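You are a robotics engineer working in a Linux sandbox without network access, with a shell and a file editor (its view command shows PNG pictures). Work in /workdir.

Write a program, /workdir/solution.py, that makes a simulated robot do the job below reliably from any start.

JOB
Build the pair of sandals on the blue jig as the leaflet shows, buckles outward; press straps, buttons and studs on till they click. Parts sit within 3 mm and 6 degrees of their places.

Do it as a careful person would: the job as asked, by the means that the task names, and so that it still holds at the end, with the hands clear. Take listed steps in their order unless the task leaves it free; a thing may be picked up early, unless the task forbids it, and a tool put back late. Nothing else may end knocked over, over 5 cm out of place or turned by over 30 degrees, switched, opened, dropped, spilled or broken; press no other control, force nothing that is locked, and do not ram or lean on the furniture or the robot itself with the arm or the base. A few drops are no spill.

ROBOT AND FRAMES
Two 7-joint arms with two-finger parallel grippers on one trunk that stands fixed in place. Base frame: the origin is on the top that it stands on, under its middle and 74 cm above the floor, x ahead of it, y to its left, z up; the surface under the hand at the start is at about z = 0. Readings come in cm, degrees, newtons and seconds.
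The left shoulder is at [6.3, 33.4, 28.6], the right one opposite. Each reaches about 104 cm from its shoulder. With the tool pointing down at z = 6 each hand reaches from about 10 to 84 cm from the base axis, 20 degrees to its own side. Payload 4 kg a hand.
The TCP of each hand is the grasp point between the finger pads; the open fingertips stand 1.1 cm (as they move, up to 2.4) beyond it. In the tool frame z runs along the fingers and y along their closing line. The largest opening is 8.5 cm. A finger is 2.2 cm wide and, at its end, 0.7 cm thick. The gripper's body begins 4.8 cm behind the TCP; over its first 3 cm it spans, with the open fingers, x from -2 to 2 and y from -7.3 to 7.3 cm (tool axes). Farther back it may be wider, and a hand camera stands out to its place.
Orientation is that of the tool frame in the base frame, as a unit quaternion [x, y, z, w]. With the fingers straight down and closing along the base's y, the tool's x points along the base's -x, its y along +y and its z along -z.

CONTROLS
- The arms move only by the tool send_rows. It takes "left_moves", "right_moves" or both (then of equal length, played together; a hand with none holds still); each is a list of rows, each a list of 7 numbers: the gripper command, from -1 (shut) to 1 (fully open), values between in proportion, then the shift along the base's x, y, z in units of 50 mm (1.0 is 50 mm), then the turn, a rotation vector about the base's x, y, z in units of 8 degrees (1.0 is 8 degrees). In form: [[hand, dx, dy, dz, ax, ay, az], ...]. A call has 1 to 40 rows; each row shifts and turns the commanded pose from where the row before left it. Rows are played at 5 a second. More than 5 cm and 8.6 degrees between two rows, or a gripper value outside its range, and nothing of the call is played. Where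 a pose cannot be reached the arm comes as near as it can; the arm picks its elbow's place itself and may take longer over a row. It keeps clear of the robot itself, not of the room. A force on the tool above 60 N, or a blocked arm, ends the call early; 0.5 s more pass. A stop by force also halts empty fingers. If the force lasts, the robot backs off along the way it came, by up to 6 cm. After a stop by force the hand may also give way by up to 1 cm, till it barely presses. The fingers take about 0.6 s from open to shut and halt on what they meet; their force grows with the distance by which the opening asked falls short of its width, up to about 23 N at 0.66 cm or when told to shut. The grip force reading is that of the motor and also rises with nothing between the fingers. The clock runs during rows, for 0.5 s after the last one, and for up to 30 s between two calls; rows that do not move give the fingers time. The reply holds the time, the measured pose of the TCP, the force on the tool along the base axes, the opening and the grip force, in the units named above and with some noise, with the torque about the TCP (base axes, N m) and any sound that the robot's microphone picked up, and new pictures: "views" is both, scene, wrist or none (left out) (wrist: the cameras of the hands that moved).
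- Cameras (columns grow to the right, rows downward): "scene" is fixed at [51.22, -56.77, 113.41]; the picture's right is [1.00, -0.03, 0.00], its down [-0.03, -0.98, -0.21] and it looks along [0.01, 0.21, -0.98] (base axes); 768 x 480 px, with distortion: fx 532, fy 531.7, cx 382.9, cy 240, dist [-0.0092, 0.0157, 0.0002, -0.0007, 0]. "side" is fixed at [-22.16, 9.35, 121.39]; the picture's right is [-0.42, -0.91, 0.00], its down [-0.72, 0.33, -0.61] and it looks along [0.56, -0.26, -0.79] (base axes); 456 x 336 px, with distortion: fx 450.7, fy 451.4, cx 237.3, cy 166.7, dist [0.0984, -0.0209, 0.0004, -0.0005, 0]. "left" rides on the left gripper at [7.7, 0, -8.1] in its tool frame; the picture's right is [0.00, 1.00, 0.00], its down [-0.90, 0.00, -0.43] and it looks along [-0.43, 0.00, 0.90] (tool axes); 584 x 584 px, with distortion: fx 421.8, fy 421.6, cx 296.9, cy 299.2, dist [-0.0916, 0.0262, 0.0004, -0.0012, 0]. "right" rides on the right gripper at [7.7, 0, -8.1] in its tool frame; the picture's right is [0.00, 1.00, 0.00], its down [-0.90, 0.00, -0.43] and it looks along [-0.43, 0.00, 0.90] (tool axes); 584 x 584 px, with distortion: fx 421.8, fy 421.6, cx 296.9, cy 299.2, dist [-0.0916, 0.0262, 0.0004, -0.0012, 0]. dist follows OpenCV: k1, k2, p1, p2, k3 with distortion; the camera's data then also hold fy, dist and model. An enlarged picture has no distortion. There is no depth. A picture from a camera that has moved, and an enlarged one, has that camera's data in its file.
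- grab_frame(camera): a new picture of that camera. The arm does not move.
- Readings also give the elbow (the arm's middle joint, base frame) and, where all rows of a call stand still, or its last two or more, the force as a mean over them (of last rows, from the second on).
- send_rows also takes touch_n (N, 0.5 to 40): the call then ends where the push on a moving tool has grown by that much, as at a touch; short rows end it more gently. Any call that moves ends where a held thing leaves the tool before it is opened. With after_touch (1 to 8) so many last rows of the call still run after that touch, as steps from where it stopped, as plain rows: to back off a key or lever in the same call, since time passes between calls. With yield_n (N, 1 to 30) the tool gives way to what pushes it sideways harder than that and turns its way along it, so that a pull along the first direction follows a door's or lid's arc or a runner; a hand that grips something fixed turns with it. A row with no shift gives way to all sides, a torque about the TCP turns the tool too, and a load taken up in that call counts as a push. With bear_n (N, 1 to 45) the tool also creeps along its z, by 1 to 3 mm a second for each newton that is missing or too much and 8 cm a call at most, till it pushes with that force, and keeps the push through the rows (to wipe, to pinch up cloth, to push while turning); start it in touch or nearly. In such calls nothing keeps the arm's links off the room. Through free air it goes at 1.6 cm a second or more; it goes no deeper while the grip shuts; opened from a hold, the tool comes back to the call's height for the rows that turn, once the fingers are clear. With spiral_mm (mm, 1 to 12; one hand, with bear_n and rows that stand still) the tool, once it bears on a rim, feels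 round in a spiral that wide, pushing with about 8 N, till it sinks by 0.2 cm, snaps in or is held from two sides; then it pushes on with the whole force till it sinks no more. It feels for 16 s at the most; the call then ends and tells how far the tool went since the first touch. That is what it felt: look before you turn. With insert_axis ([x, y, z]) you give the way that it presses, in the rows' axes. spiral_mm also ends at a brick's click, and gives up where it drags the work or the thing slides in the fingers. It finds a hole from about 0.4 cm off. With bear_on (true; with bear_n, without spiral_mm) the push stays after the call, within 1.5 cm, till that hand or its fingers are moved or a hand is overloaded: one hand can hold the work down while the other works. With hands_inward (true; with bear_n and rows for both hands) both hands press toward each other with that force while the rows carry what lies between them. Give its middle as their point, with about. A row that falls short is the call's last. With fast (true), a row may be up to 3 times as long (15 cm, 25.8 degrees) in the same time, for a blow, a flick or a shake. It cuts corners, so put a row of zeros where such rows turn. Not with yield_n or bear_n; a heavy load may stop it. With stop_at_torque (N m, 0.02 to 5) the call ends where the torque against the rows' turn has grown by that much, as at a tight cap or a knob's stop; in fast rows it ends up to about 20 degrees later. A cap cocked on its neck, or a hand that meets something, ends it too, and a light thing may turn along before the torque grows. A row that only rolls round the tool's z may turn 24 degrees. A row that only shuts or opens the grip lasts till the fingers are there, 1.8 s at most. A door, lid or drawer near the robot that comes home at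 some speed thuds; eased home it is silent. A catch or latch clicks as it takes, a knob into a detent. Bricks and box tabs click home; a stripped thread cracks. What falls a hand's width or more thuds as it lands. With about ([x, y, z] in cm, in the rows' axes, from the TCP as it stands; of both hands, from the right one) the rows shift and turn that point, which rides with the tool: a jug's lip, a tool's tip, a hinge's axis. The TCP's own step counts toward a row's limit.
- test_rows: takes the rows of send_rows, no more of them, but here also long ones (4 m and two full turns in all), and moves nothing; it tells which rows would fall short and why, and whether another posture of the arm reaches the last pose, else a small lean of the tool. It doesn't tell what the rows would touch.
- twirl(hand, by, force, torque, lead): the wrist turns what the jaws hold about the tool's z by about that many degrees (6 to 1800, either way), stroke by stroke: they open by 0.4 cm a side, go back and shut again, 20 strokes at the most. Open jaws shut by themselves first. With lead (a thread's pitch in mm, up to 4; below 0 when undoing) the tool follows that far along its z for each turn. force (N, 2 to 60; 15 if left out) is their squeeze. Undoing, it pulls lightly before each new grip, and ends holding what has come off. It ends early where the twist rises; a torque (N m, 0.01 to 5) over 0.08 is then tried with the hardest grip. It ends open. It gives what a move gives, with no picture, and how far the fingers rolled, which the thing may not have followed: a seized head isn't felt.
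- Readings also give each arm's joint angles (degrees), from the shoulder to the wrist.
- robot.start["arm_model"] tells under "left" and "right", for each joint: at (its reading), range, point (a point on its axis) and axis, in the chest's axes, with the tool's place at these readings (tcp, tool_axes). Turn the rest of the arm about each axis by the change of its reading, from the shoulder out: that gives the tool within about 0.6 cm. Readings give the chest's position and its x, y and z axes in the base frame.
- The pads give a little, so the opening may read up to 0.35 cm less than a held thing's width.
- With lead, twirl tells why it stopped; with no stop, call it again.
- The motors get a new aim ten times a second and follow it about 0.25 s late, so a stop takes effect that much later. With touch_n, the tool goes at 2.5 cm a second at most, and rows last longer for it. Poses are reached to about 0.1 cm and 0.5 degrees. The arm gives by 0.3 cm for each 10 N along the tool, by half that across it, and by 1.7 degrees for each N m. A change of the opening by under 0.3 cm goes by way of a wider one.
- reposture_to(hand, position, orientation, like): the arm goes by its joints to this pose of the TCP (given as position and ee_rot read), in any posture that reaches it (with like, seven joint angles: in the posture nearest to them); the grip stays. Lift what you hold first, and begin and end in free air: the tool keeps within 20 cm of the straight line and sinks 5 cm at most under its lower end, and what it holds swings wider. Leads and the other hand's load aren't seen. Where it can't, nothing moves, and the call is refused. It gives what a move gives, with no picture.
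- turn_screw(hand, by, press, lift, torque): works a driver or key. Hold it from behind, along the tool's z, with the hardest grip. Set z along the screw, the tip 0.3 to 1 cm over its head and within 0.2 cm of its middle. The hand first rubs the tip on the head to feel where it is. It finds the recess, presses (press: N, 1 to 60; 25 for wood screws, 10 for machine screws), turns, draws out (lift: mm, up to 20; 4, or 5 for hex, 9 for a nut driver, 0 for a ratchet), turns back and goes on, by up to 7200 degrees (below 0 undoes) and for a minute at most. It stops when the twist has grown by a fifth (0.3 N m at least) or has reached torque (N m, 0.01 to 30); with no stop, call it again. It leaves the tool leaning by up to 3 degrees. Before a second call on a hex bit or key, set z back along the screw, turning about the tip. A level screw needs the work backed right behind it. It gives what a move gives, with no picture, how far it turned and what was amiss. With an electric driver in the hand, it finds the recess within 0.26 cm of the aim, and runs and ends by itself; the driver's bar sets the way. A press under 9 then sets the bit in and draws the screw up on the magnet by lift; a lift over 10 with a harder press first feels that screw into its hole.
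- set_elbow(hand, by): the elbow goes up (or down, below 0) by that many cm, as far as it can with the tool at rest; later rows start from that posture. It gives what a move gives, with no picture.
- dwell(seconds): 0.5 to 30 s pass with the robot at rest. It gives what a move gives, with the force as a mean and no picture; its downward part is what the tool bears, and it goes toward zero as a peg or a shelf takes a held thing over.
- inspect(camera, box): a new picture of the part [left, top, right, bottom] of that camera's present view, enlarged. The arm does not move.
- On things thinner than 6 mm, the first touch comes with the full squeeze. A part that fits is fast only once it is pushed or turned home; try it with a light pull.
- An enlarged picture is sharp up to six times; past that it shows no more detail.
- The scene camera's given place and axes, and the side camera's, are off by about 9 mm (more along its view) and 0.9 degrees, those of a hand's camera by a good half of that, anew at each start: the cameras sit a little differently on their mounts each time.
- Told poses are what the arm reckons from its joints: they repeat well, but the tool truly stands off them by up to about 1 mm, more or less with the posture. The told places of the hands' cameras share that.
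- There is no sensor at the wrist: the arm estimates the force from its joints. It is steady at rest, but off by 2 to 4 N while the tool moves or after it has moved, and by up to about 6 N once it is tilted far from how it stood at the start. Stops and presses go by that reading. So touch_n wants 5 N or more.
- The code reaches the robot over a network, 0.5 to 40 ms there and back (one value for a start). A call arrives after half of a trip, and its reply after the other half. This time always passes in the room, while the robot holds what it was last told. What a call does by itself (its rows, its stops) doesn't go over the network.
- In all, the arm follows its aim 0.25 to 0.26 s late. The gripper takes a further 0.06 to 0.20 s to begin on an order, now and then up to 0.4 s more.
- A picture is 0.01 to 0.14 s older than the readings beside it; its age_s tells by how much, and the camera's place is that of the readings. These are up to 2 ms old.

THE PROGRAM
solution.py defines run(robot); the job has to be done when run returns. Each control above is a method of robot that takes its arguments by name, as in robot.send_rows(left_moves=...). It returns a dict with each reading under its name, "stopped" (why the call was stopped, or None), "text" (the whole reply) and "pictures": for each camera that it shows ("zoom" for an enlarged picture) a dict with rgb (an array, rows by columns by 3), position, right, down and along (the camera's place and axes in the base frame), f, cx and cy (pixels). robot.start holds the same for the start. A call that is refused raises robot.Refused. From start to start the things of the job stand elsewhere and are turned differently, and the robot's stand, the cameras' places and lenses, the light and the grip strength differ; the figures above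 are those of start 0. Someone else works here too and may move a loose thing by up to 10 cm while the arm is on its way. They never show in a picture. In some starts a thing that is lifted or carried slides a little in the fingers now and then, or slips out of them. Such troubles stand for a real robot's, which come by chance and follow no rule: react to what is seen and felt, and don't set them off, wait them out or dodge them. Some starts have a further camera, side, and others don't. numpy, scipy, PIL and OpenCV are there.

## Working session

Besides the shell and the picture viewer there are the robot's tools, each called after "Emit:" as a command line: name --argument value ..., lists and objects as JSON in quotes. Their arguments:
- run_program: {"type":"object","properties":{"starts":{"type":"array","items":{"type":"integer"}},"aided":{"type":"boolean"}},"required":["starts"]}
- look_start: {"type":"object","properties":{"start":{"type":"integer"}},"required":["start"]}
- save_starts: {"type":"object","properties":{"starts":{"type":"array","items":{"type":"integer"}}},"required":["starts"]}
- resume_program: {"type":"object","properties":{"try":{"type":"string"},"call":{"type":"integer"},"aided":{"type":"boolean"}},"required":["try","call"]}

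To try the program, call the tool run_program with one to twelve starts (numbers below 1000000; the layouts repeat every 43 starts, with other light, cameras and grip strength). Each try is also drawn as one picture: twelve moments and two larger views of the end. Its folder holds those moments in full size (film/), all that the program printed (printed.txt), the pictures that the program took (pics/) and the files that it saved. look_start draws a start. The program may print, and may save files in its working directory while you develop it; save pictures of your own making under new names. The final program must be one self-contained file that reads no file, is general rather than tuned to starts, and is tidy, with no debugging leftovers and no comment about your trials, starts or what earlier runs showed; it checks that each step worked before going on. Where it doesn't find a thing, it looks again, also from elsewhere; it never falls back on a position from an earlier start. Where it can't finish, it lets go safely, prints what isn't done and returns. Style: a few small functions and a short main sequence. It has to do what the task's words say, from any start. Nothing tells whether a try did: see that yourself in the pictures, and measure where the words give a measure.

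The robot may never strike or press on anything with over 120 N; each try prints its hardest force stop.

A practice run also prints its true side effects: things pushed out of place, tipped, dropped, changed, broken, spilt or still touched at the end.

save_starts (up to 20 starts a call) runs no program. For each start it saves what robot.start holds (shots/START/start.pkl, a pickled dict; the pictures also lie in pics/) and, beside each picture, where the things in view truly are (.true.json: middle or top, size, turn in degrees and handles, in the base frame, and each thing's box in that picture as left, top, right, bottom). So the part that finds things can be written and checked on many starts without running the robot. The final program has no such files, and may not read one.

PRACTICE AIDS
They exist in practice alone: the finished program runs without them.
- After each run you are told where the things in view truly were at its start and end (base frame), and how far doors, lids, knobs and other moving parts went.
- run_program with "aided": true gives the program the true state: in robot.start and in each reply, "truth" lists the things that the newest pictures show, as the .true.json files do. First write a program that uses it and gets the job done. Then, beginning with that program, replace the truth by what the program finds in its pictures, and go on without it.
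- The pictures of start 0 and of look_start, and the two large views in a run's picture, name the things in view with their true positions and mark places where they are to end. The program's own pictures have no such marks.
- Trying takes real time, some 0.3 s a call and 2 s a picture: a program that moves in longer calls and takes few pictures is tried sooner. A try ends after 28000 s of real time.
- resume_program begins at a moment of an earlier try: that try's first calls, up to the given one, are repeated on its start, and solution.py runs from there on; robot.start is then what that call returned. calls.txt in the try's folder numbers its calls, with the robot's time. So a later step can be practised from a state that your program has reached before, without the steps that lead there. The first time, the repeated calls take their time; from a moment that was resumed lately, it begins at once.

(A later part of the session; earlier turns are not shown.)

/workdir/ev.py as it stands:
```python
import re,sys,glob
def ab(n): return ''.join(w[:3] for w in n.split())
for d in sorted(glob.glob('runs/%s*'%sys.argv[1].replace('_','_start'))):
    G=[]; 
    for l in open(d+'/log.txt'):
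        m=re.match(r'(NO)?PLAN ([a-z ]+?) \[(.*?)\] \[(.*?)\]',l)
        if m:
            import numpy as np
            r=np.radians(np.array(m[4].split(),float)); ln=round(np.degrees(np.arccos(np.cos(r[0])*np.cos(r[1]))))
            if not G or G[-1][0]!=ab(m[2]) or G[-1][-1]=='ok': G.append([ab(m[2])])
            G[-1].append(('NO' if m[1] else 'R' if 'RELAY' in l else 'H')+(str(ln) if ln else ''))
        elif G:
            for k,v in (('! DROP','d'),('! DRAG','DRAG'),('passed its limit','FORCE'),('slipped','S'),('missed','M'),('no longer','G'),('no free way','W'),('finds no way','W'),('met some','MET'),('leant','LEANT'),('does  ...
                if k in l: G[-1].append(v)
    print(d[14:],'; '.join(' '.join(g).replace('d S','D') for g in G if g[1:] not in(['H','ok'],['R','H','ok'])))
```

Emit:
run_program --starts '[87,89,91,92,93,94,95,96,97,99,101,103]' --aided true

```text
start 87: the program ran to its end; ended at 1517 s after 948 calls; force stops 0; side effects: none; picture: runs/028_start87/film.png
truly, at the start (base frame, cm): left sandal sole middle [38.2, -14.0, 1.2], turned -42.0 degrees; left footbed middle [31.1, -4.2, 2.0], turned -66.0 degrees; heel cushion middle [67.4, -12.3, 0.6], turned 165.0 degrees; large flower middle [39.4, 7.7, 2.0], turned -45.0 degrees; small flower middle [35.1, 11.9, 2.0], turned -45.0 degrees; right sandal sole middle [47.1, -50.0, 1.2], turned 50.0 degrees; right footbed middle [77.1, -51.5, 2.0], turned -50.0 degrees; heel cushion middle [68.7, -22.5, 0.6], turned -75.0 degrees; large flower middle [89.0, -40.4, 2.0], turned -7.0 degrees; small flower middle [95.0, -41.1, 2.0], turned -7.0 degrees; left toe strap middle [20.8, -35.6, 3.1], turned -2.0 degrees; left middle strap middle [15.7, -10.7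, 3.4], turned 82.0 degrees; left heel strap middle [34.7, -37.8, 2.6], turned 100.0 degrees; flower button middle [55.6, -0.7, 0.6], turned -140.0 degrees; strap stud middle [50.0, 3.1, 0.6], turned -64.0 degrees; right toe strap middle [76.8, -26.3, 3.1], turned 96.0 degrees
truly, at the end (base frame, cm): left sandal sole middle [49.3, -22.9, 2.2], turned -47.0 degrees; left footbed middle [49.3, -22.9, 3.0], turned -47.0 degrees; heel cushion middle [45.1, -27.0, 2.7], turned -148.0 degrees; large flower middle [52.4, -20.1, 6.4], turned -47.0 degrees; small flower middle [52.4, -20.1, 6.9], turned -107.0 degrees; right sandal sole middle [58.3, -32.0, 2.2], turned -45.0 degrees; right footbed middle [58.4, -32.0, 3.0], turned -44.0 degrees; heel cushion middle [54.2, -36.2, 2.7], turned -94.0 degrees; large flower middle [61.2, -29.1, 6.4], turned 15.0 degrees; small flower middle [61.2, -29.1, 6.9], turned 16.0 degrees; left toe strap middle [52.2, -20.0, 4.7], turned -47.0 degrees; left middle strap middle [48.8, -23.2, 5.0], turned -47.0 degrees; left heel strap middle [44.6, -27.1, 4.2], turned -47.0 degrees; flower button middle [52.3, -20.1, 7.8], turned 171.0 degrees; strap stud middle [48.8, -23.3, 8.3], turned -110.0 degrees; right toe strap middle [61.3, -29.1, 4.7], turned -45.0 degrees
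Not done: a joint came apart and did not click again.
END sim 1517 real 2213 cpu 79 pics 174

start 89: the program ran to its end; ended at 1085 s after 596 calls; force stops 0; side effects: none; picture: runs/028_start89/film.png
truly, at the start (base frame, cm): left sandal sole middle [28.1, -12.3, 1.2], turned -89.0 degrees; left footbed middle [31.1, -3.8, 2.0], turned -90.0 degrees; heel cushion middle [57.3, 9.4, 0.6], turned 7.0 degrees; large flower middle [46.6, -0.5, 2.0], turned -89.0 degrees; small flower middle [46.5, 5.5, 2.0], turned -89.0 degrees; right sandal sole middle [29.9, -52.1, 1.2], turned -106.0 degrees; right footbed middle [26.2, -63.2, 2.0], turned -92.0 degrees; heel cushion middle [53.1, -21.7, 0.6], turned 173.0 degrees; large flower middle [40.0, -67.2, 2.0], turned -70.0 degrees; small flower middle [42.1, -72.8, 2.0], turned -70.0 degrees; left toe strap middle [65.2, -8.3, 3.1], turned -157.0 degrees; left middle strap middle [50.9, -14.3, 3.4], turned 75.0 degrees; left heel strap middle [13.6, -7.5, 2.6], turned -126.0 degrees; flower button middle [43.8, -7.7, 0.6], turned 112.0 degrees; strap stud middle [37.5, 5.8, 0.6], turned 122.0 degrees; right toe strap middle [50.2, -71.4, 3.1], turned 56.0 degrees
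truly, at the end (base frame, cm): left sandal sole middle [33.5, -26.3, 2.2], turned -90.0 degrees; left footbed middle [33.5, -26.3, 3.0], turned -90.0 degrees; heel cushion middle [27.6, -26.3, 2.7], turned -78.0 degrees; large flower middle [37.6, -26.3, 6.4], turned -90.0 degrees; small flower middle [37.7, -26.3, 6.9], turned -90.0 degrees; right sandal sole middle [33.6, -38.7, 2.2], turned -91.0 degrees; right footbed middle [33.7, -38.6, 3.0], turned -91.0 degrees; heel cushion middle [27.8, -38.6, 2.7], turned 138.0 degrees; large flower middle [37.8, -38.6, 6.4], turned -30.0 degrees; small flower middle [37.7, -38.7, 6.9], turned -30.0 degrees; left toe strap middle [37.6, -26.2, 4.7], turned -90.0 degrees; left middle strap middle [32.8, -26.1, 5.0], turned -90.0 degrees; left heel strap middle [27.2, -26.2, 4.2], turned -90.0 degrees; flower button middle [37.6, -26.3, 7.8], turned 21.0 degrees; strap stud middle [32.8, -26.3, 8.3], turned 125.0 degrees; right toe strap middle [37.8, -38.8, 4.7], turned -90.0 degrees
Both sandals are built.
END sim 1085 real 1568 cpu 69 pics 165

start 91: the program ran to its end; ended at 1151 s after 643 calls; force stops 0; side effects: none; picture: runs/028_start91/film.png
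truly, at the start (base frame, cm): left sandal sole middle [27.7, -9.1, 1.2], turned 139.0 degrees; left footbed middle [25.2, 1.8, 2.0], turned -48.0 degrees; heel cushion middle [21.4, 15.8, 0.6], turned -107.0 degrees; large flower middle [32.5, 12.4, 2.0], turned -53.0 degrees; small flower middle [28.9, 17.2, 2.0], turned -53.0 degrees; right sandal sole middle [55.5, -32.2, 1.2], turned -46.0 degrees; right footbed middle [59.7, -43.3, 2.0], turned -55.0 degrees; heel cushion middle [70.5, -15.9, 0.6], turned 105.0 degrees; large flower middle [74.7, -29.0, 2.0], turned -23.0 degrees; small flower middle [80.2, -31.3, 2.0], turned -23.0 degrees; left toe strap middle [18.6, 24.6, 3.1], turned -22.0 degrees; left middle strap middle [12.7, 2.9, 3.4], turned -135.0 degrees; left heel strap middle [40.0, 22.2, 2.6], turned 12.0 degrees; flower button middle [8.6, 13.6, 0.6], turned 162.0 degrees; strap stud middle [40.8, 13.5, 0.6], turned 109.0 degrees; right toe strap middle [59.4, -15.5, 3.1], turned -42.0 degrees
truly, at the end (base frame, cm): left sandal sole middle [38.9, -12.5, 2.2], turned -45.0 degrees; left footbed middle [38.9, -12.5, 3.0], turned -44.0 degrees; heel cushion middle [34.8, -16.6, 2.7], turned -158.0 degrees; large flower middle [41.8, -9.6, 6.4], turned -105.0 degrees; small flower middle [41.8, -9.6, 6.9], turned -104.0 degrees; right sandal sole middle [47.6, -21.3, 2.2], turned -45.0 degrees; right footbed middle [47.7, -21.2, 3.0], turned -46.0 degrees; heel cushion middle [43.5, -25.3, 2.7], turned 146.0 degrees; large flower middle [50.6, -18.3, 6.4], turned 14.0 degrees; small flower middle [50.6, -18.4, 6.9], turned 15.0 degrees; left toe strap middle [41.7, -9.5, 4.7], turned -45.0 degrees; left middle strap middle [38.3, -12.9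, 5.0], turned -45.0 degrees; left heel strap middle [34.3, -16.9, 4.2], turned -45.0 degrees; flower button middle [41.8, -9.6, 7.8], turned 116.0 degrees; strap stud middle [38.4, -13.0, 8.3], turned 91.0 degrees; right toe strap middle [50.7, -18.4, 4.7], turned -45.0 degrees
Setback: the right heel strap is no longer where it was.
Both sandals are built.
END sim 1151 real 1656 cpu 91 pics 188

start 92: the program ran to its end; ended at 1333 s after 737 calls; force stops 0; side effects: none; picture: runs/028_start92/film.png
truly, at the start (base frame, cm): left sandal sole middle [30.6, 7.8, 1.2], turned 98.0 degrees; left footbed middle [19.5, 18.0, 2.0], turned -89.0 degrees; heel cushion middle [9.1, -4.5, 0.6], turned 52.0 degrees; large flower middle [58.2, 8.3, 2.0], turned -70.0 degrees; small flower middle [56.2, 13.9, 2.0], turned -70.0 degrees; right sandal sole middle [10.3, -19.9, 1.2], turned -112.0 degrees; right footbed middle [30.9, -42.0, 2.0], turned -92.0 degrees; heel cushion middle [42.0, -34.3, 0.6], turned -64.0 degrees; large flower middle [48.3, -44.0, 2.0], turned -113.0 degrees; small flower middle [46.0, -49.5, 2.0], turned -113.0 degrees; left toe strap middle [64.3, 23.7, 3.1], turned -90.0 degrees; left middle strap middle [36.1, 19.2, 3.4], turned -130.0 degrees; left heel strap middle [22.9, 28.2, 2.6], turned 90.0 degrees; flower button middle [52.2, -2.9, 0.6], turned -80.0 degrees; strap stud middle [51.4, -25.7, 0.6], turned -171.0 degrees; right toe strap middle [37.8, -52.9, 3.1], turned -59.0 degrees
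truly, at the end (base frame, cm): left sandal sole middle [33.7, -6.3, 2.2], turned -89.0 degrees; left footbed middle [33.7, -6.3, 3.0], turned -89.0 degrees; heel cushion middle [27.9, -6.4, 2.7], turned 57.0 degrees; large flower middle [37.8, -6.3, 6.4], turned -89.0 degrees; small flower middle [37.8, -6.3, 6.9], turned -89.0 degrees; right sandal sole middle [33.6, -18.6, 2.2], turned -90.0 degrees; right footbed middle [33.6, -18.7, 3.0], turned -90.0 degrees; heel cushion middle [27.8, -18.6, 2.7], turned -29.0 degrees; large flower middle [37.8, -18.6, 6.4], turned -30.0 degrees; small flower middle [37.8, -18.6, 6.9], turned -91.0 degrees; left toe strap middle [37.8, -6.1, 4.7], turned -90.0 degrees; left middle strap middle [33.0, -6.1, 5.0], turned -89.0 degrees; left heel strap middle [27.4, -6.2, 4.2], turned -89.0 degrees; flower button middle [37.8, -6.3, 7.8], turned -16.0 degrees; strap stud middle [33.0, -6.3, 8.3], turned -110.0 degrees; right toe strap middle [37.8, -18.8, 4.7], turned -90.0 degrees
Setback: the heel cushion is no longer where it was.
Setback: the left arm has no free way.
Both sandals are built.
END sim 1333 real 1921 cpu 97 pics 183

start 93: the program ran to its end; ended at 1289 s after 699 calls; force stops 0; side effects: none; picture: runs/028_start93/film.png
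truly, at the start (base frame, cm): left sandal sole middle [19.4, -13.4, 1.2], turned -42.0 degrees; left footbed middle [20.0, 1.7, 2.0], turned -48.0 degrees; heel cushion middle [40.6, 2.7, 0.6], turned -73.0 degrees; large flower middle [32.3, 14.4, 2.0], turned -50.0 degrees; small flower middle [28.4, 18.9, 2.0], turned -50.0 degrees; right sandal sole middle [33.3, -44.7, 1.2], turned 79.0 degrees; right footbed middle [65.7, -38.0, 2.0], turned -40.0 degrees; heel cushion middle [51.5, -0.2, 0.6], turned -92.0 degrees; large flower middle [77.2, -29.2, 2.0], turned -44.0 degrees; small flower middle [81.5, -33.4, 2.0], turned -44.0 degrees; left toe strap middle [40.5, 25.1, 3.1], turned 106.0 degrees; left middle strap middle [10.5, 3.5, 3.4], turned 54.0 degrees; left heel strap middle [18.6, 17.0, 2.6], turned 176.0 degrees; flower button middle [33.8, -2.6, 0.6], turned 0.0 degrees; strap stud middle [28.0, -28.1, 0.6], turned -129.0 degrees; right toe strap middle [86.5, -12.4, 3.1], turned 23.0 degrees
truly, at the end (base frame, cm): left sandal sole middle [38.8, -12.6, 2.2], turned -45.0 degrees; left footbed middle [38.9, -12.5, 3.0], turned -45.0 degrees; heel cushion middle [34.7, -16.7, 2.7], turned -113.0 degrees; large flower middle [41.7, -9.6, 6.4], turned -105.0 degrees; small flower middle [41.7, -9.6, 6.9], turned -104.0 degrees; right sandal sole middle [47.6, -21.4, 2.2], turned -45.0 degrees; right footbed middle [47.7, -21.4, 3.0], turned -45.0 degrees; heel cushion middle [43.5, -25.5, 2.7], turned -135.0 degrees; large flower middle [50.5, -18.4, 6.4], turned 15.0 degrees; small flower middle [50.6, -18.4, 6.9], turned -45.0 degrees; left toe strap middle [41.6, -9.5, 4.7], turned -45.0 degrees; left middle strap middle [38.2, -12.9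, 5.0], turned -45.0 degrees; left heel strap middle [34.3, -17.0, 4.2], turned -44.0 degrees; flower button middle [41.7, -9.6, 7.8], turned -47.0 degrees; strap stud middle [38.3, -13.0, 8.3], turned -143.0 degrees; right toe strap middle [50.6, -18.5, 4.7], turned -45.0 degrees
Setback: the fingers missed the right heel strap.
Both sandals are built.
END sim 1289 real 1852 cpu 128 pics 195

start 94: the program ran to its end; ended at 1089 s after 617 calls; force stops 0; side effects: none; picture: runs/028_start94/film.png
truly, at the start (base frame, cm): left sandal sole middle [31.7, -8.5, 1.2], turned -45.0 degrees; left footbed middle [24.6, -0.7, 2.0], turned -48.0 degrees; heel cushion middle [40.0, 6.1, 0.6], turned -24.0 degrees; large flower middle [30.2, 11.3, 2.0], turned -48.0 degrees; small flower middle [26.2, 15.7, 2.0], turned -48.0 degrees; right sandal sole middle [58.8, -36.9, 1.2], turned -45.0 degrees; right footbed middle [65.3, -42.5, 2.0], turned -45.0 degrees; heel cushion middle [69.8, -17.3, 0.6], turned 76.0 degrees; large flower middle [81.3, -29.5, 2.0], turned -53.0 degrees; small flower middle [84.9, -34.3, 2.0], turned -53.0 degrees; left toe strap middle [38.7, 15.3, 3.1], turned 14.0 degrees; left middle strap middle [17.1, -18.2, 3.4], turned 131.0 degrees; left heel strap middle [15.0, 1.7, 2.6], turned -160.0 degrees; flower button middle [45.0, -1.5, 0.6], turned -88.0 degrees; strap stud middle [67.0, -27.3, 0.6], turned 129.0 degrees; right toe strap middle [68.6, -53.6, 3.1], turned 169.0 degrees
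truly, at the end (base frame, cm): left sandal sole middle [42.3, -16.0, 2.2], turned -45.0 degrees; left footbed middle [42.2, -16.0, 3.0], turned -45.0 degrees; heel cushion middle [38.1, -20.1, 2.7], turned -27.0 degrees; large flower middle [45.2, -13.1, 6.4], turned -106.0 degrees; small flower middle [45.2, -13.1, 6.9], turned -106.0 degrees; right sandal sole middle [51.2, -24.8, 2.2], turned -46.0 degrees; right footbed middle [51.2, -24.8, 3.0], turned -46.0 degrees; heel cushion middle [47.0, -28.9, 2.7], turned 33.0 degrees; large flower middle [54.1, -21.9, 6.4], turned -105.0 degrees; small flower middle [54.1, -21.9, 6.9], turned -45.0 degrees; left toe strap middle [45.1, -13.0, 4.7], turned -46.0 degrees; left middle strap middle [41.7, -16.4, 5.0], turned -46.0 degrees; left heel strap middle [37.7, -20.3, 4.2], turned -46.0 degrees; flower button middle [45.2, -13.1, 7.8], turned -141.0 degrees; strap stud middle [41.8, -16.4, 8.3], turned 116.0 degrees; right toe strap middle [54.2, -22.0, 4.7], turned -46.0 degrees
Both sandals are built.
END sim 1089 real 1624 cpu 95 pics 178

start 95: the program ran to its end; ended at 1226 s after 670 calls; force stops 0; side effects: none; picture: runs/028_start95/film.png
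truly, at the start (base frame, cm): left sandal sole middle [7.9, -19.8, 1.2], turned -85.0 degrees; left footbed middle [21.2, -7.5, 2.0], turned -89.0 degrees; heel cushion middle [19.9, 1.3, 0.6], turned -102.0 degrees; large flower middle [39.7, -13.0, 2.0], turned -101.0 degrees; small flower middle [40.8, -7.1, 2.0], turned -101.0 degrees; right sandal sole middle [22.1, -56.5, 1.2], turned -89.0 degrees; right footbed middle [21.9, -66.1, 2.0], turned -87.0 degrees; heel cushion middle [26.5, -22.0, 0.6], turned -112.0 degrees; large flower middle [34.4, -66.6, 2.0], turned -87.0 degrees; small flower middle [34.7, -72.6, 2.0], turned -87.0 degrees; left toe strap middle [48.6, 7.3, 3.1], turned 30.0 degrees; left middle strap middle [7.3, -5.2, 3.4], turned 177.0 degrees; left heel strap middle [10.7, 4.1, 2.6], turned -86.0 degrees; flower button middle [41.1, -37.8, 0.6], turned 76.0 degrees; strap stud middle [34.4, -7.4, 0.6], turned 93.0 degrees; right toe strap middle [9.1, -66.5, 3.1], turned 56.0 degrees
truly, at the end (base frame, cm): left sandal sole middle [23.6, -31.4, 2.2], turned -90.0 degrees; left footbed middle [23.7, -31.4, 3.0], turned -90.0 degrees; heel cushion middle [17.8, -31.4, 2.7], turned -10.0 degrees; large flower middle [27.7, -31.3, 6.4], turned -150.0 degrees; small flower middle [27.8, -31.3, 6.9], turned -150.0 degrees; right sandal sole middle [23.6, -43.7, 2.2], turned -91.0 degrees; right footbed middle [23.7, -43.6, 3.0], turned -91.0 degrees; heel cushion middle [17.8, -43.6, 2.7], turned -144.0 degrees; large flower middle [27.8, -43.7, 6.4], turned -31.0 degrees; small flower middle [27.8, -43.7, 6.9], turned -91.0 degrees; left toe strap middle [27.8, -31.2, 4.7], turned -90.0 degrees; left middle strap middle [22.9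, -31.2, 5.0], turned -90.0 degrees; left heel strap middle [17.3, -31.3, 4.2], turned -90.0 degrees; flower button middle [27.8, -31.3, 7.8], turned 140.0 degrees; strap stud middle [23.0, -31.3, 8.3], turned 27.0 degrees; right toe strap middle [27.8, -43.9, 4.7], turned -91.0 degrees
Setback: the left heel strap is no longer where it was.
Both sandals are built.
END sim 1226 real 1786 cpu 133 pics 186

start 96: the program ran to its end; ended at 971 s after 506 calls; force stops 0; side effects: none; picture: runs/028_start96/film.png
truly, at the start (base frame, cm): left sandal sole middle [25.3, -31.3, 1.2], turned -4.0 degrees; left footbed middle [18.5, -9.2, 2.0], turned -72.0 degrees; heel cushion middle [12.9, 0.8, 0.6], turned -126.0 degrees; large flower middle [24.2, 6.2, 2.0], turned -27.0 degrees; small flower middle [18.8, 8.9, 2.0], turned -27.0 degrees; right sandal sole middle [62.7, -29.8, 1.2], turned 140.0 degrees; right footbed middle [64.5, -41.3, 2.0], turned -44.0 degrees; heel cushion middle [72.7, -17.4, 0.6], turned -155.0 degrees; large flower middle [77.6, -35.1, 2.0], turned -38.0 degrees; small flower middle [82.3, -38.8, 2.0], turned -38.0 degrees; left toe strap middle [37.9, 6.7, 3.1], turned 109.0 degrees; left middle strap middle [44.8, 0.4, 3.4], turned -60.0 degrees; left heel strap middle [48.2, 28.6, 2.6], turned -57.0 degrees; flower button middle [24.7, 25.5, 0.6], turned 68.0 degrees; strap stud middle [64.7, -9.7, 0.6], turned 28.0 degrees; right toe strap middle [87.7, -21.8, 3.1], turned 94.0 degrees
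truly, at the end (base frame, cm): left sandal sole middle [44.6, -17.4, 2.3], turned 156.0 degrees; left footbed middle [18.5, -9.2, 2.0], turned -72.0 degrees; heel cushion middle [47.0, -28.9, 2.7], turned -139.0 degrees; large flower middle [24.2, 6.2, 2.0], turned -27.0 degrees; small flower middle [28.8, -0.5, 0.3], turned -50.0 degrees; right sandal sole middle [51.1, -24.8, 2.2], turned -46.0 degrees; right footbed middle [51.2, -24.8, 3.0], turned -46.0 degrees; heel cushion middle [72.7, -17.4, 0.6], turned -155.0 degrees; large flower middle [54.1, -21.8, 6.4], turned -46.0 degrees; small flower middle [54.1, -21.8, 6.9], turned -46.0 degrees; left toe strap middle [37.9, 6.7, 3.1], turned 109.0 degrees; left middle strap middle [44.8, 0.4, 3.4], turned -60.0 degrees; left heel strap middle [48.2, 28.6, 2.6], turned -57.0 degrees; flower button middle [24.7, 25.5, 0.6], turned 68.0 degrees; strap stud middle [64.7, -9.7, 0.6], turned 28.0 degrees; right toe strap middle [54.2, -22.0, 4.7], turned -45.0 degrees
Not done (dev): ['left sole'] the left sole is nowhere to be seen
Setback: the small flower is no longer where it was.
Both sandals are built.
END sim 971 real 1412 cpu 112 pics 160

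start 97: the program ran to its end; ended at 1176 s after 647 calls; force stops 0; side effects: none; picture: runs/028_start97/film.png
truly, at the start (base frame, cm): left sandal sole middle [30.9, 17.3, 1.2], turned -90.0 degrees; left footbed middle [27.6, 27.2, 2.0], turned -91.0 degrees; heel cushion middle [49.4, 5.1, 0.6], turned -27.0 degrees; large flower middle [41.8, 32.5, 2.0], turned -87.0 degrees; small flower middle [41.5, 38.5, 2.0], turned -87.0 degrees; right sandal sole middle [10.5, -9.4, 1.2], turned -5.0 degrees; right footbed middle [38.3, -21.2, 2.0], turned -78.0 degrees; heel cushion middle [52.1, -0.2, 0.6], turned -164.0 degrees; large flower middle [39.4, -31.6, 2.0], turned -75.0 degrees; small flower middle [40.9, -37.4, 2.0], turned -75.0 degrees; left toe strap middle [1.6, 12.6, 3.1], turned -31.0 degrees; left middle strap middle [30.0, 39.3, 3.4], turned -63.0 degrees; left heel strap middle [50.1, 13.0, 2.6], turned -164.0 degrees; flower button middle [49.6, -13.5, 0.6], turned 8.0 degrees; strap stud middle [56.7, 29.1, 0.6], turned 134.0 degrees; right toe strap middle [58.2, -37.1, 3.1], turned 123.0 degrees
truly, at the end (base frame, cm): left sandal sole middle [33.6, 3.7, 2.2], turned -89.0 degrees; left footbed middle [33.6, 3.8, 3.0], turned -90.0 degrees; heel cushion middle [27.8, -8.5, 2.7], turned -23.0 degrees; large flower middle [37.8, 3.8, 6.4], turned -90.0 degrees; small flower middle [37.8, 3.7, 6.9], turned -90.0 degrees; right sandal sole middle [33.6, -8.7, 2.2], turned -91.0 degrees; right footbed middle [33.7, -8.7, 3.0], turned -91.0 degrees; heel cushion middle [27.8, 3.7, 2.7], turned -137.0 degrees; large flower middle [37.8, -8.6, 6.4], turned -30.0 degrees; small flower middle [37.8, -8.7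, 6.9], turned -31.0 degrees; left toe strap middle [37.8, 3.9, 4.7], turned -90.0 degrees; left middle strap middle [33.0, 3.9, 5.0], turned -89.0 degrees; left heel strap middle [27.3, 3.8, 4.2], turned -89.0 degrees; flower button middle [37.8, 3.8, 7.8], turned 51.0 degrees; strap stud middle [33.0, 3.8, 8.3], turned 78.0 degrees; right toe strap middle [37.8, -8.8, 4.7], turned -90.0 degrees
Setback: the fingers missed the right heel strap.
Setback: the left arm has no free way.
Both sandals are built.
END sim 1176 real 1737 cpu 90 pics 175

start 99: the program ran to its end; ended at 1010 s after 577 calls; force stops 0; side effects: none; picture: runs/028_start99/film.png
truly, at the start (base frame, cm): left sandal sole middle [24.2, -28.3, 1.2], turned -20.0 degrees; left footbed middle [28.2, -0.8, 2.0], turned -37.0 degrees; heel cushion middle [16.2, -13.0, 0.6], turned -151.0 degrees; large flower middle [46.9, 4.4, 2.0], turned -25.0 degrees; small flower middle [41.5, 7.0, 2.0], turned -25.0 degrees; right sandal sole middle [48.8, -41.1, 1.2], turned 131.0 degrees; right footbed middle [63.1, -42.7, 2.0], turned -50.0 degrees; heel cushion middle [51.3, -3.0, 0.6], turned -64.0 degrees; large flower middle [73.7, -31.4, 2.0], turned -23.0 degrees; small flower middle [79.2, -33.8, 2.0], turned -23.0 degrees; left toe strap middle [39.7, -6.9, 3.1], turned 58.0 degrees; left middle strap middle [7.2, -6.1, 3.4], turned 18.0 degrees; left heel strap middle [24.6, 24.4, 2.6], turned -65.0 degrees; flower button middle [60.7, -10.0, 0.6], turned -134.0 degrees; strap stud middle [34.3, -11.2, 0.6], turned -107.0 degrees; right toe strap middle [69.0, -53.8, 3.1], turned 17.0 degrees
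truly, at the end (base frame, cm): left sandal sole middle [42.4, -16.1, 2.2], turned -44.0 degrees; left footbed middle [42.4, -16.0, 3.0], turned -45.0 degrees; heel cushion middle [38.3, -20.2, 2.7], turned -101.0 degrees; large flower middle [45.3, -13.1, 6.4], turned -44.0 degrees; small flower middle [45.3, -13.1, 6.9], turned -44.0 degrees; right sandal sole middle [51.1, -24.8, 2.2], turned -45.0 degrees; right footbed middle [51.2, -24.8, 3.0], turned -45.0 degrees; heel cushion middle [47.1, -29.0, 2.7], turned -112.0 degrees; large flower middle [54.1, -21.9, 6.4], turned -45.0 degrees; small flower middle [54.1, -21.9, 6.9], turned 75.0 degrees; left toe strap middle [45.2, -13.0, 4.7], turned -45.0 degrees; left middle strap middle [41.8, -16.4, 5.0], turned -45.0 degrees; left heel strap middle [37.9, -20.5, 4.2], turned -45.0 degrees; flower button middle [45.3, -13.1, 7.8], turned -144.0 degrees; strap stud middle [41.9, -16.5, 8.3], turned -131.0 degrees; right toe strap middle [54.1, -22.0, 4.7], turned -45.0 degrees
Both sandals are built.
END sim 1010 real 1546 cpu 73 pics 167

start 101: the program ran to its end; ended at 1116 s after 671 calls; force stops 0; side effects: none; picture: runs/028_start101/film.png
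truly, at the start (base frame, cm): left sandal sole middle [21.7, -32.6, 1.2], turned -81.0 degrees; left footbed middle [27.0, -21.6, 2.0], turned -82.0 degrees; heel cushion middle [44.4, -35.3, 0.6], turned -23.0 degrees; large flower middle [41.0, -22.7, 2.0], turned -90.0 degrees; small flower middle [41.0, -16.7, 2.0], turned -90.0 degrees; right sandal sole middle [4.2, -62.5, 1.2], turned -143.0 degrees; right footbed middle [27.9, -82.1, 2.0], turned -91.0 degrees; heel cushion middle [45.2, -55.5, 0.6], turned 42.0 degrees; large flower middle [50.7, -78.7, 2.0], turned -107.0 degrees; small flower middle [48.9, -84.5, 2.0], turned -107.0 degrees; left toe strap middle [37.7, -32.7, 3.1], turned 41.0 degrees; left middle strap middle [11.5, -45.9, 3.4], turned -159.0 degrees; left heel strap middle [49.8, -10.5, 2.6], turned 141.0 degrees; flower button middle [48.4, -44.7, 0.6], turned 19.0 degrees; strap stud middle [44.7, -27.9, 0.6], turned -6.0 degrees; right toe strap middle [37.2, -92.4, 3.1], turned -144.0 degrees
truly, at the end (base frame, cm): left sandal sole middle [28.5, -46.3, 2.2], turned -89.0 degrees; left footbed middle [28.5, -46.2, 3.0], turned -89.0 degrees; heel cushion middle [22.7, -46.4, 2.7], turned -50.0 degrees; large flower middle [32.7, -46.2, 6.4], turned -149.0 degrees; small flower middle [32.7, -46.3, 6.9], turned -89.0 degrees; right sandal sole middle [28.6, -58.8, 2.2], turned -89.0 degrees; right footbed middle [28.7, -58.8, 3.0], turned -89.0 degrees; heel cushion middle [22.8, -58.9, 2.7], turned 16.0 degrees; large flower middle [32.8, -58.6, 6.4], turned -89.0 degrees; small flower middle [32.8, -58.7, 6.9], turned -29.0 degrees; left toe strap middle [32.7, -46.1, 4.7], turned -89.0 degrees; left middle strap middle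 [27.9, -46.1, 5.0], turned -89.0 degrees; left heel strap middle [22.2, -46.3, 4.2], turned -89.0 degrees; flower button middle [32.7, -46.2, 7.8], turned -66.0 degrees; strap stud middle [27.9, -46.3, 8.3], turned -40.0 degrees; right toe strap middle [32.8, -58.8, 4.7], turned -89.0 degrees
Both sandals are built.
END sim 1116 real 1644 cpu 77 pics 167

start 103: the program ran to its end; ended at 1044 s after 613 calls; force stops 0; side effects: none; picture: runs/028_start103/film.png
truly, at the start (base frame, cm): left sandal sole middle [21.7, -17.5, 1.2], turned -9.0 degrees; left footbed middle [20.6, -0.1, 2.0], turned -44.0 degrees; heel cushion middle [40.0, -2.6, 0.6], turned -23.0 degrees; large flower middle [43.6, 4.3, 2.0], turned -48.0 degrees; small flower middle [39.6, 8.8, 2.0], turned -48.0 degrees; right sandal sole middle [60.9, -34.4, 1.2], turned -46.0 degrees; right footbed middle [66.6, -41.9, 2.0], turned -41.0 degrees; heel cushion middle [71.0, -47.7, 0.6], turned -124.0 degrees; large flower middle [72.3, -25.6, 2.0], turned -45.0 degrees; small flower middle [76.6, -29.9, 2.0], turned -45.0 degrees; left toe strap middle [36.5, 22.2, 3.1], turned 114.0 degrees; left middle strap middle [31.5, 13.4, 3.4], turned 54.0 degrees; left heel strap middle [17.7, 8.8, 2.6], turned -130.0 degrees; flower button middle [52.5, -2.4, 0.6], turned 83.0 degrees; strap stud middle [32.1, -4.6, 0.6], turned -163.0 degrees; right toe strap middle [51.7, -58.7, 3.1], turned -108.0 degrees
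truly, at the end (base frame, cm): left sandal sole middle [42.4, -15.9, 2.2], turned -45.0 degrees; left footbed middle [42.4, -15.8, 3.0], turned -45.0 degrees; heel cushion middle [38.3, -20.0, 2.7], turned -38.0 degrees; large flower middle [45.4, -13.0, 6.4], turned -44.0 degrees; small flower middle [45.4, -13.0, 6.9], turned -47.0 degrees; right sandal sole middle [51.1, -24.8, 2.2], turned -46.0 degrees; right footbed middle [51.2, -24.8, 3.0], turned -46.0 degrees; heel cushion middle [47.0, -28.9, 2.7], turned -139.0 degrees; large flower middle [54.1, -21.8, 6.4], turned -45.0 degrees; small flower middle [54.1, -21.9, 6.9], turned -45.0 degrees; left toe strap middle [45.2, -12.9, 4.7], turned -45.0 degrees; left middle strap middle [41.8, -16.3, 5.0], turned -45.0 degrees; left heel strap middle [37.8, -20.3, 4.2], turned -45.0 degrees; flower button middle [45.3, -13.0, 7.8], turned 56.0 degrees; strap stud middle [41.9, -16.4, 8.3], turned 177.0 degrees; right toe strap middle [54.2, -22.0, 4.7], turned -45.0 degrees
Both sandals are built.
END sim 1044 real 1567 cpu 71 pics 176
```

```bash
cd /workdir && python3 ev.py 028 | cut -c1-250; grep -n "pop\|snap\|PRESS\|Setback" runs/028_start87/log.txt | cut -c1-220 | head -60
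```

```text
101 
103 lefsol H S R5 S H ok
87 grestu H ok PA PA PA PA PA PA PA PA PA PA PA PA PA PA PA PA PA PA PA PA FAIL
89 
91 righeestr H G H ok; larflo H S H ok
92 rigsol H S H ok; heecus H G H ok; righeestr R W H ok
93 rigfoo H m m m ok; righeestr H S; righeestr R81 M R81 H ok
94 
95 lefheestr R H G H ok; rigmidstr H m m m ok; rigtoestr H m ok
96 lefsol H S; rigsol H ok FAIL; smaflo H S H G R H ok
97 righeestr H M R W H ok
99 smaflo R S H ok
245:   #224 t393 send r p[ 54.53 -35.63   6.47] F[-0.  1.  2.] gap 5.43  heard: snap
246:  INS right heel strap OK #222 [0.04 0.  ] -0.01/2<snap>
275:   #252 t441 send r p[ 45.65 -26.79   6.43] F[-2.  3.  4.] gap 5.43  heard: snap
277:  INS left heel strap OK #249 [-0.05  0.08] 0.09/4 -0.01/4<snap> -0.01/2
301:   #275 t479 send r p[ 57.8  -32.55   4.92] F[-1.  2.  1.] gap 5.52  heard: snap
303:  INS right middle strap OK #272 [-0.05  0.02] 0.04/0 -0.04/1<snap> -0.02/-2
336:   #307 t535 send l p[ 48.65 -23.63   4.94] F[-1.  2.  3.] gap 5.52  heard: snap
338:  INS left middle strap OK #303 [-0.01  0.01] 0.07/2 0.07/2 -0.03/3<snap> -0.03/1
370:   #338 t595 send r p[ 61.12 -29.12   4.46] F[2. 2. 2.] gap 7.11  heard: snap
372:  INS right toe strap OK #335 [0.07 0.03] 0.06/3 -0.02/2<snap> -0.01/1
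399:   #364 t644 send l p[ 52.13 -20.32   4.48] F[-1.  0.  3.] gap 7.11  heard: snap
401:  INS left toe strap OK #361 [-0.   -0.01] 0.05/3 -0.01/3<snap> -0.01/3
576:   #535 t948 send r p[ 52.27 -20.4    9.95] F[1. 2. 0.] gap 1.41  heard: snap
577:  INS yellow button OK #533 [ 0.03 -0.03] 0.02/0<snap>
600:   #557 t982 send r p[ 60.93 -29.13   9.93] F[-0.  1.  2.] gap 1.41  heard: snap
602:  INS green button OK #554 [ 0.04 -0.03] 0.13/1 0.01/2<snap> 0.01/0
626:   #581 t1019 send r p[ 48.73 -23.9   10.53] F[2. 2. 2.] gap 2.01  heard: snap, pop
636:  INS yellow stud OK #579 [ 0.02 -0.02] 0.11/2<snap, pop> 0.10/4 0.09/6 0.09/6 0.09/8 0.08/11 0.08/13 0.08/15 0.07/16 0.10/-0
663:   #617 t1067 send r p[ 57.57 -32.89  10.4 ] F[-1.  1.  5.] gap 2.01  heard: snap
665:  INS green stud OK #614 [-0.    0.01] 0.11/3 0.02/5<snap> 0.04/1
669:! PRESS AGAIN green stud
679:   #631 t1086 send r p[ 57.05 -31.63  11.2 ] F[-2.  1. 12.] gap 0.00  heard: pop
686:! PRESS AGAIN yellow stud
703:! PRESS AGAIN green button
722:! PRESS AGAIN yellow button
736:! PRESS AGAIN right toe strap
754:! PRESS AGAIN left toe strap
771:! PRESS AGAIN right middle strap
789:! PRESS AGAIN left middle strap
806:! PRESS AGAIN right heel strap
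822:! PRESS AGAIN left heel strap
837:! PRESS AGAIN green stud
857:! PRESS AGAIN yellow stud
873:! PRESS AGAIN green button
891:! PRESS AGAIN yellow button
907:! PRESS AGAIN right toe strap
924:! PRESS AGAIN left toe strap
940:! PRESS AGAIN right middle strap
958:! PRESS AGAIN left middle strap
975:! PRESS AGAIN right heel strap
992:! PRESS AGAIN left heel strap
```

```bash
cd /workdir && sed -n '/PLAN left sole/,/Not done/p' runs/028_start96/log.txt | cut -c1-200 | head -70
```

```text
PLAN left sole [ 25.29 -31.28  -0.  ] [-0.  -0.  -3.9] 0.87 left tilt 0 cost 17 12 home cpu 0.1
   #47 t108 repo l p[ 25.04 -34.24  12.95] F[-1. -0.  1.] gap 8.53 [74 66 -2 27  2 87 19] 
   #48 t112 send l p[ 25.06 -34.24   4.27] F[-1. -2.  2.] gap 7.04  
  fit #49 close_in left sole [-0.   -0.04 -0.  ] [-0. -0. -0.] 0.91
   #50 t114 send l p[ 25.02 -34.31   2.43] F[-2. -1.  0.] gap 7.04  
   #51 t116 send l p[ 25.02 -34.32   2.52] F[-1. -0. -1.] gap 6.04  
  load #52 [ 0.08 -0.06  0.  ] [-0.  -0.  -1.2] 0.97
   #53 t118 send l p[ 25.13 -34.24  12.96] F[-2. -2.  1.] gap 6.04  
   #54 t120 send l p[ 33.89 -27.37  13.09] F[1. 0. 2.] gap 6.04  
   #55 t120 repo l p[ 33.88 -27.4   13.1 ] F[ 1. -1.  3.] gap 6.04 [64 59 -4 43  3 78 48] 
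   #56 t123 send l p[ 40.32 -18.14  12.94] F[-1. -1.  2.] gap 0.00  stopped in row 7 (left hand): the held thing left the tool; the commanded pose is now the measured one
   #57 t125 send l p[ 40.33 -18.14  12.94] F[-1. -1.  2.] gap 8.53  
   #58 t126 send l p[ 40.32 -18.14  12.94] F[-0. -2.  2.] gap 8.53  
Setback: the left sole slipped out of the fingers.
   #59 t128 repo l p[ 36.95 -19.31  19.08] F[-1.  0.  0.] gap 8.53 [67 48 -3 58 20 78 76] 
   #61 t131 repo l p[ 51.22 -11.63  17.59] F[-2. -1. -0.] gap 8.53 [ 32  64  -2  31 -24  98  22] 
  see #62 #60 left sole (1.00) -> left sole [ 42.32 -15.99  -0.62] [ -0.2   1.3 -45.3] 0.21 cpu 4.4
   #63 t138 repo l p[ 45.09 -12.37  33.68] F[ 0. -1.  1.] gap 8.53 [ 41  36  -2  53 -13  84  47] 
   #65 t141 repo l p[ 63.59 -18.01  16.01] F[-0. -1. -1.] gap 8.53 [ 28  60  -2  47 -38  60  12] 
   #67 t145 repo l p[ 54.02 -25.43  17.59] F[-2. -0. -1.] gap 8.53 [55 50  0 61 18 43 59] 
  see #68 #66 right sole (0.99) -> right sole [ 62.74 -29.79   0.  ] [ -0.   -0.  139.9] 0.83 cpu 0.2
PLAN right sole [ 62.74 -29.79   0.  ] [ -0.   -0.  139.9] 0.83 right tilt 0 cost 79 38 home cpu 0.2
   #69 t150 repo l p[37.29 26.33 54.82] F[-0. -2. -0.] gap 8.53 [ 16   0   4  62   0 110  59] 
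   #70 t153 repo r p[ 64.66 -27.47  12.92] F[1. 1. 2.] gap 8.53 [ 4 47 -2 69  2 64 44] 
   #71 t157 send r p[ 64.65 -27.49   4.3 ] F[-1.  1.  0.] gap 7.04  
  fit #72 close_in right sole [-0.02  0.02 -0.  ] [-0.   0.   0.1] 0.93
   #73 t160 send r p[ 64.66 -27.48   2.41] F[-1.  2.  2.] gap 7.00  
   #74 t161 send r p[ 64.64 -27.52   2.55] F[-0.  3.  4.] gap 6.08  
  load #75 [ 0.07  0.01 -0.  ] [-0.  -0.   0.2] 0.90
   #76 t163 send r p[ 64.61 -27.44  12.98] F[1. 0. 1.] gap 6.08  
   #77 t165 send r p[ 61.93 -27.35  13.08] F[-1.  1.  3.] gap 6.08  
   #78 t166 repo r p[ 61.91 -27.37  13.04] F[0. 2. 2.] gap 6.08 [ 6 43  0 76  0 61  8] 
   #79 t168 send r p[ 59.   -27.07  13.09] F[1. 1. 1.] gap 6.08  
   #80 t169 repo r p[ 58.97 -27.15  13.17] F[1. 0. 2.] gap 6.08 [  7  40   1  83  -1  57 -30] 
   #81 t171 send r p[ 55.79 -26.95  13.14] F[-1. -0.  2.] gap 6.08  
   #82 t172 repo r p[ 55.79 -26.93  13.15] F[-0.  1.  1.] gap 6.08 [  7  36   0  90   0  54 -68] 
   #83 t174 send r p[ 52.5  -26.88  13.1 ] F[2. 0. 1.] gap 6.08  
   #84 t176 repo r p[ 52.49 -26.88  13.13] F[1. 3. 1.] gap 6.08 [   9   32    2   97   -2   50 -104] 
   #85 t179 send r p[ 49.   -26.89  13.  ] F[ 1. -0.  2.] gap 6.08  
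   #86 t180 repo r p[ 48.95 -26.94  12.98] F[0. 0. 1.] gap 6.08 [  10   29    2  104   -2   47 -142] 
  load #87 [ 0. -0.  0.] [-0. -0.  0.] 0.95
   #88 t184 send r p[ 48.93 -26.97   5.44] F[-0.  1.  1.] gap 6.08  
  load #89 [ 0.  0. -0.] [0. 0. 0.] 1.02
  fit #89 aim_at jig [-0.05 -0.04  0.  ] [0.  0.  0.1] 0.47
   #90 t185 send r p[ 48.88 -26.91   5.01] F[0. 3. 1.] gap 6.08  
   #91 t188 send r p[ 48.89 -26.92   3.62] F[ 0. -1.  3.] gap 6.08  TOUCH
  INS right sole OK #89 [0.01 0.03] 0.07/3
   #92 t189 send r p[ 48.89 -26.92   3.62] F[1. 0. 2.] gap 7.00  
   #93 t191 send r p[ 48.96 -26.89  12.98] F[-2.  3.  2.] gap 7.00  
   #94 t192 send r p[ 48.96 -26.88  12.98] F[-1.  3.  1.] gap 8.53  
   #96 t196 repo r p[ 48.88 -10.9   15.04] F[ 2.  2. -1.] gap 8.53 [  50   54    1   72   36   90 -119] 
  HOME #97 right sole [-0.01  0.01 -0.01] [-0.   0.2 -0.2] dz 0.00 sup 0.82
   #98 t199 repo r p[31.85  8.4  19.5 ] F[ 2. -1.  0.] gap 8.53 [ 52  44   0  66 -10  90 -77] 
   #100 t203 repo r p[24.13 -1.01 19.86] F[-0.  4.  1.] gap 8.53 [  52    7    2  125  -20   35 -125] 
  see #101 #99 large flower (0.99) -> large flower [24.17  6.17  1.7 ] [-0.  0. 33.] 0.92 cpu 0.1
   #102 t207 repo r p[ 67.85 -36.34  18.58] F[-1.  2.  2.] gap 8.53 [ -2  31   2  96  -8  23 -84] 
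   #104 t212 repo r p[ 73.17 -24.28  17.33] F[1. 2. 1.] gap 8.53 [ 24  55   1  56  40  71 -33] 
  see #103 #105 large flower (1.00) -> large flower [ 77.55 -35.09   1.7 ] [-0.  -0.  21.8] 0.99 cpu 0.2
   #106 t216 repo r p[ 27.75 -15.43  35.51] F[ 2.  0. -1.] gap 8.53 [ 26   8   0  93 -12  97 -83] 
   #108 t218 repo r p[33.18 -3.02 35.85] F[-0.  1.  3.] gap 8.53 [  34    4   -3   95  -15   70 -123] 
   #110 t221 repo r p[49.92 -7.85 39.06] F[0. 2. 2.] gap 8.53 [  41   19    2   70   16   82 -132] 
   #112 t223 repo r p[ 58.09 -26.25  34.65] F[0. 3. 1.] gap 8.53 [  21   15    1   89   26   59 -155] 
   #114 t226 repo r p[ 50.85 -38.19  37.55] F[2. 2. 0.] gap 8.53 [  16   20    3   78   30   89 -138] 
   #116 t228 repo r p[ 32.64 -28.76  40.28] F[ 0. -1.  0.] gap 8.53 [  22    1   -7   92   18   99 -118] 
   #118 t233 repo r p[16.7  -8.33 15.59] F[ 2.  0. -1.] gap 8.53 [  51   33    1  106  -14   77 -127] 
   #120 t237 repo r p[ 17.03 -24.5   10.65] F[ 6.  4. -1.] gap 8.53 [ -18   46    0  131  -24   62 -132] 
  see #119 #121 large flower (0.00) -> left sole [  9.28 -13.58   0.  ] [ 0.  -0.  35.4] 0.00 cpu 3.3
   #122 t243 repo r p[27.52 -8.39 17.31] F[ 2.  1. -1.] gap 8.53 [  21   29    1  111  -32   70 -146] 
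   #124 t248 repo r p[19.58  8.44 18.49] F[1. 1. 1.] gap 8.53 [ 76  45   0  69   7  95 -73] 
  see #123 #125 large flower (0.00) -> left sole [19.53  0.34  0.  ] [ 0.  -0.  60.3] 0.02 cpu 3.1
```

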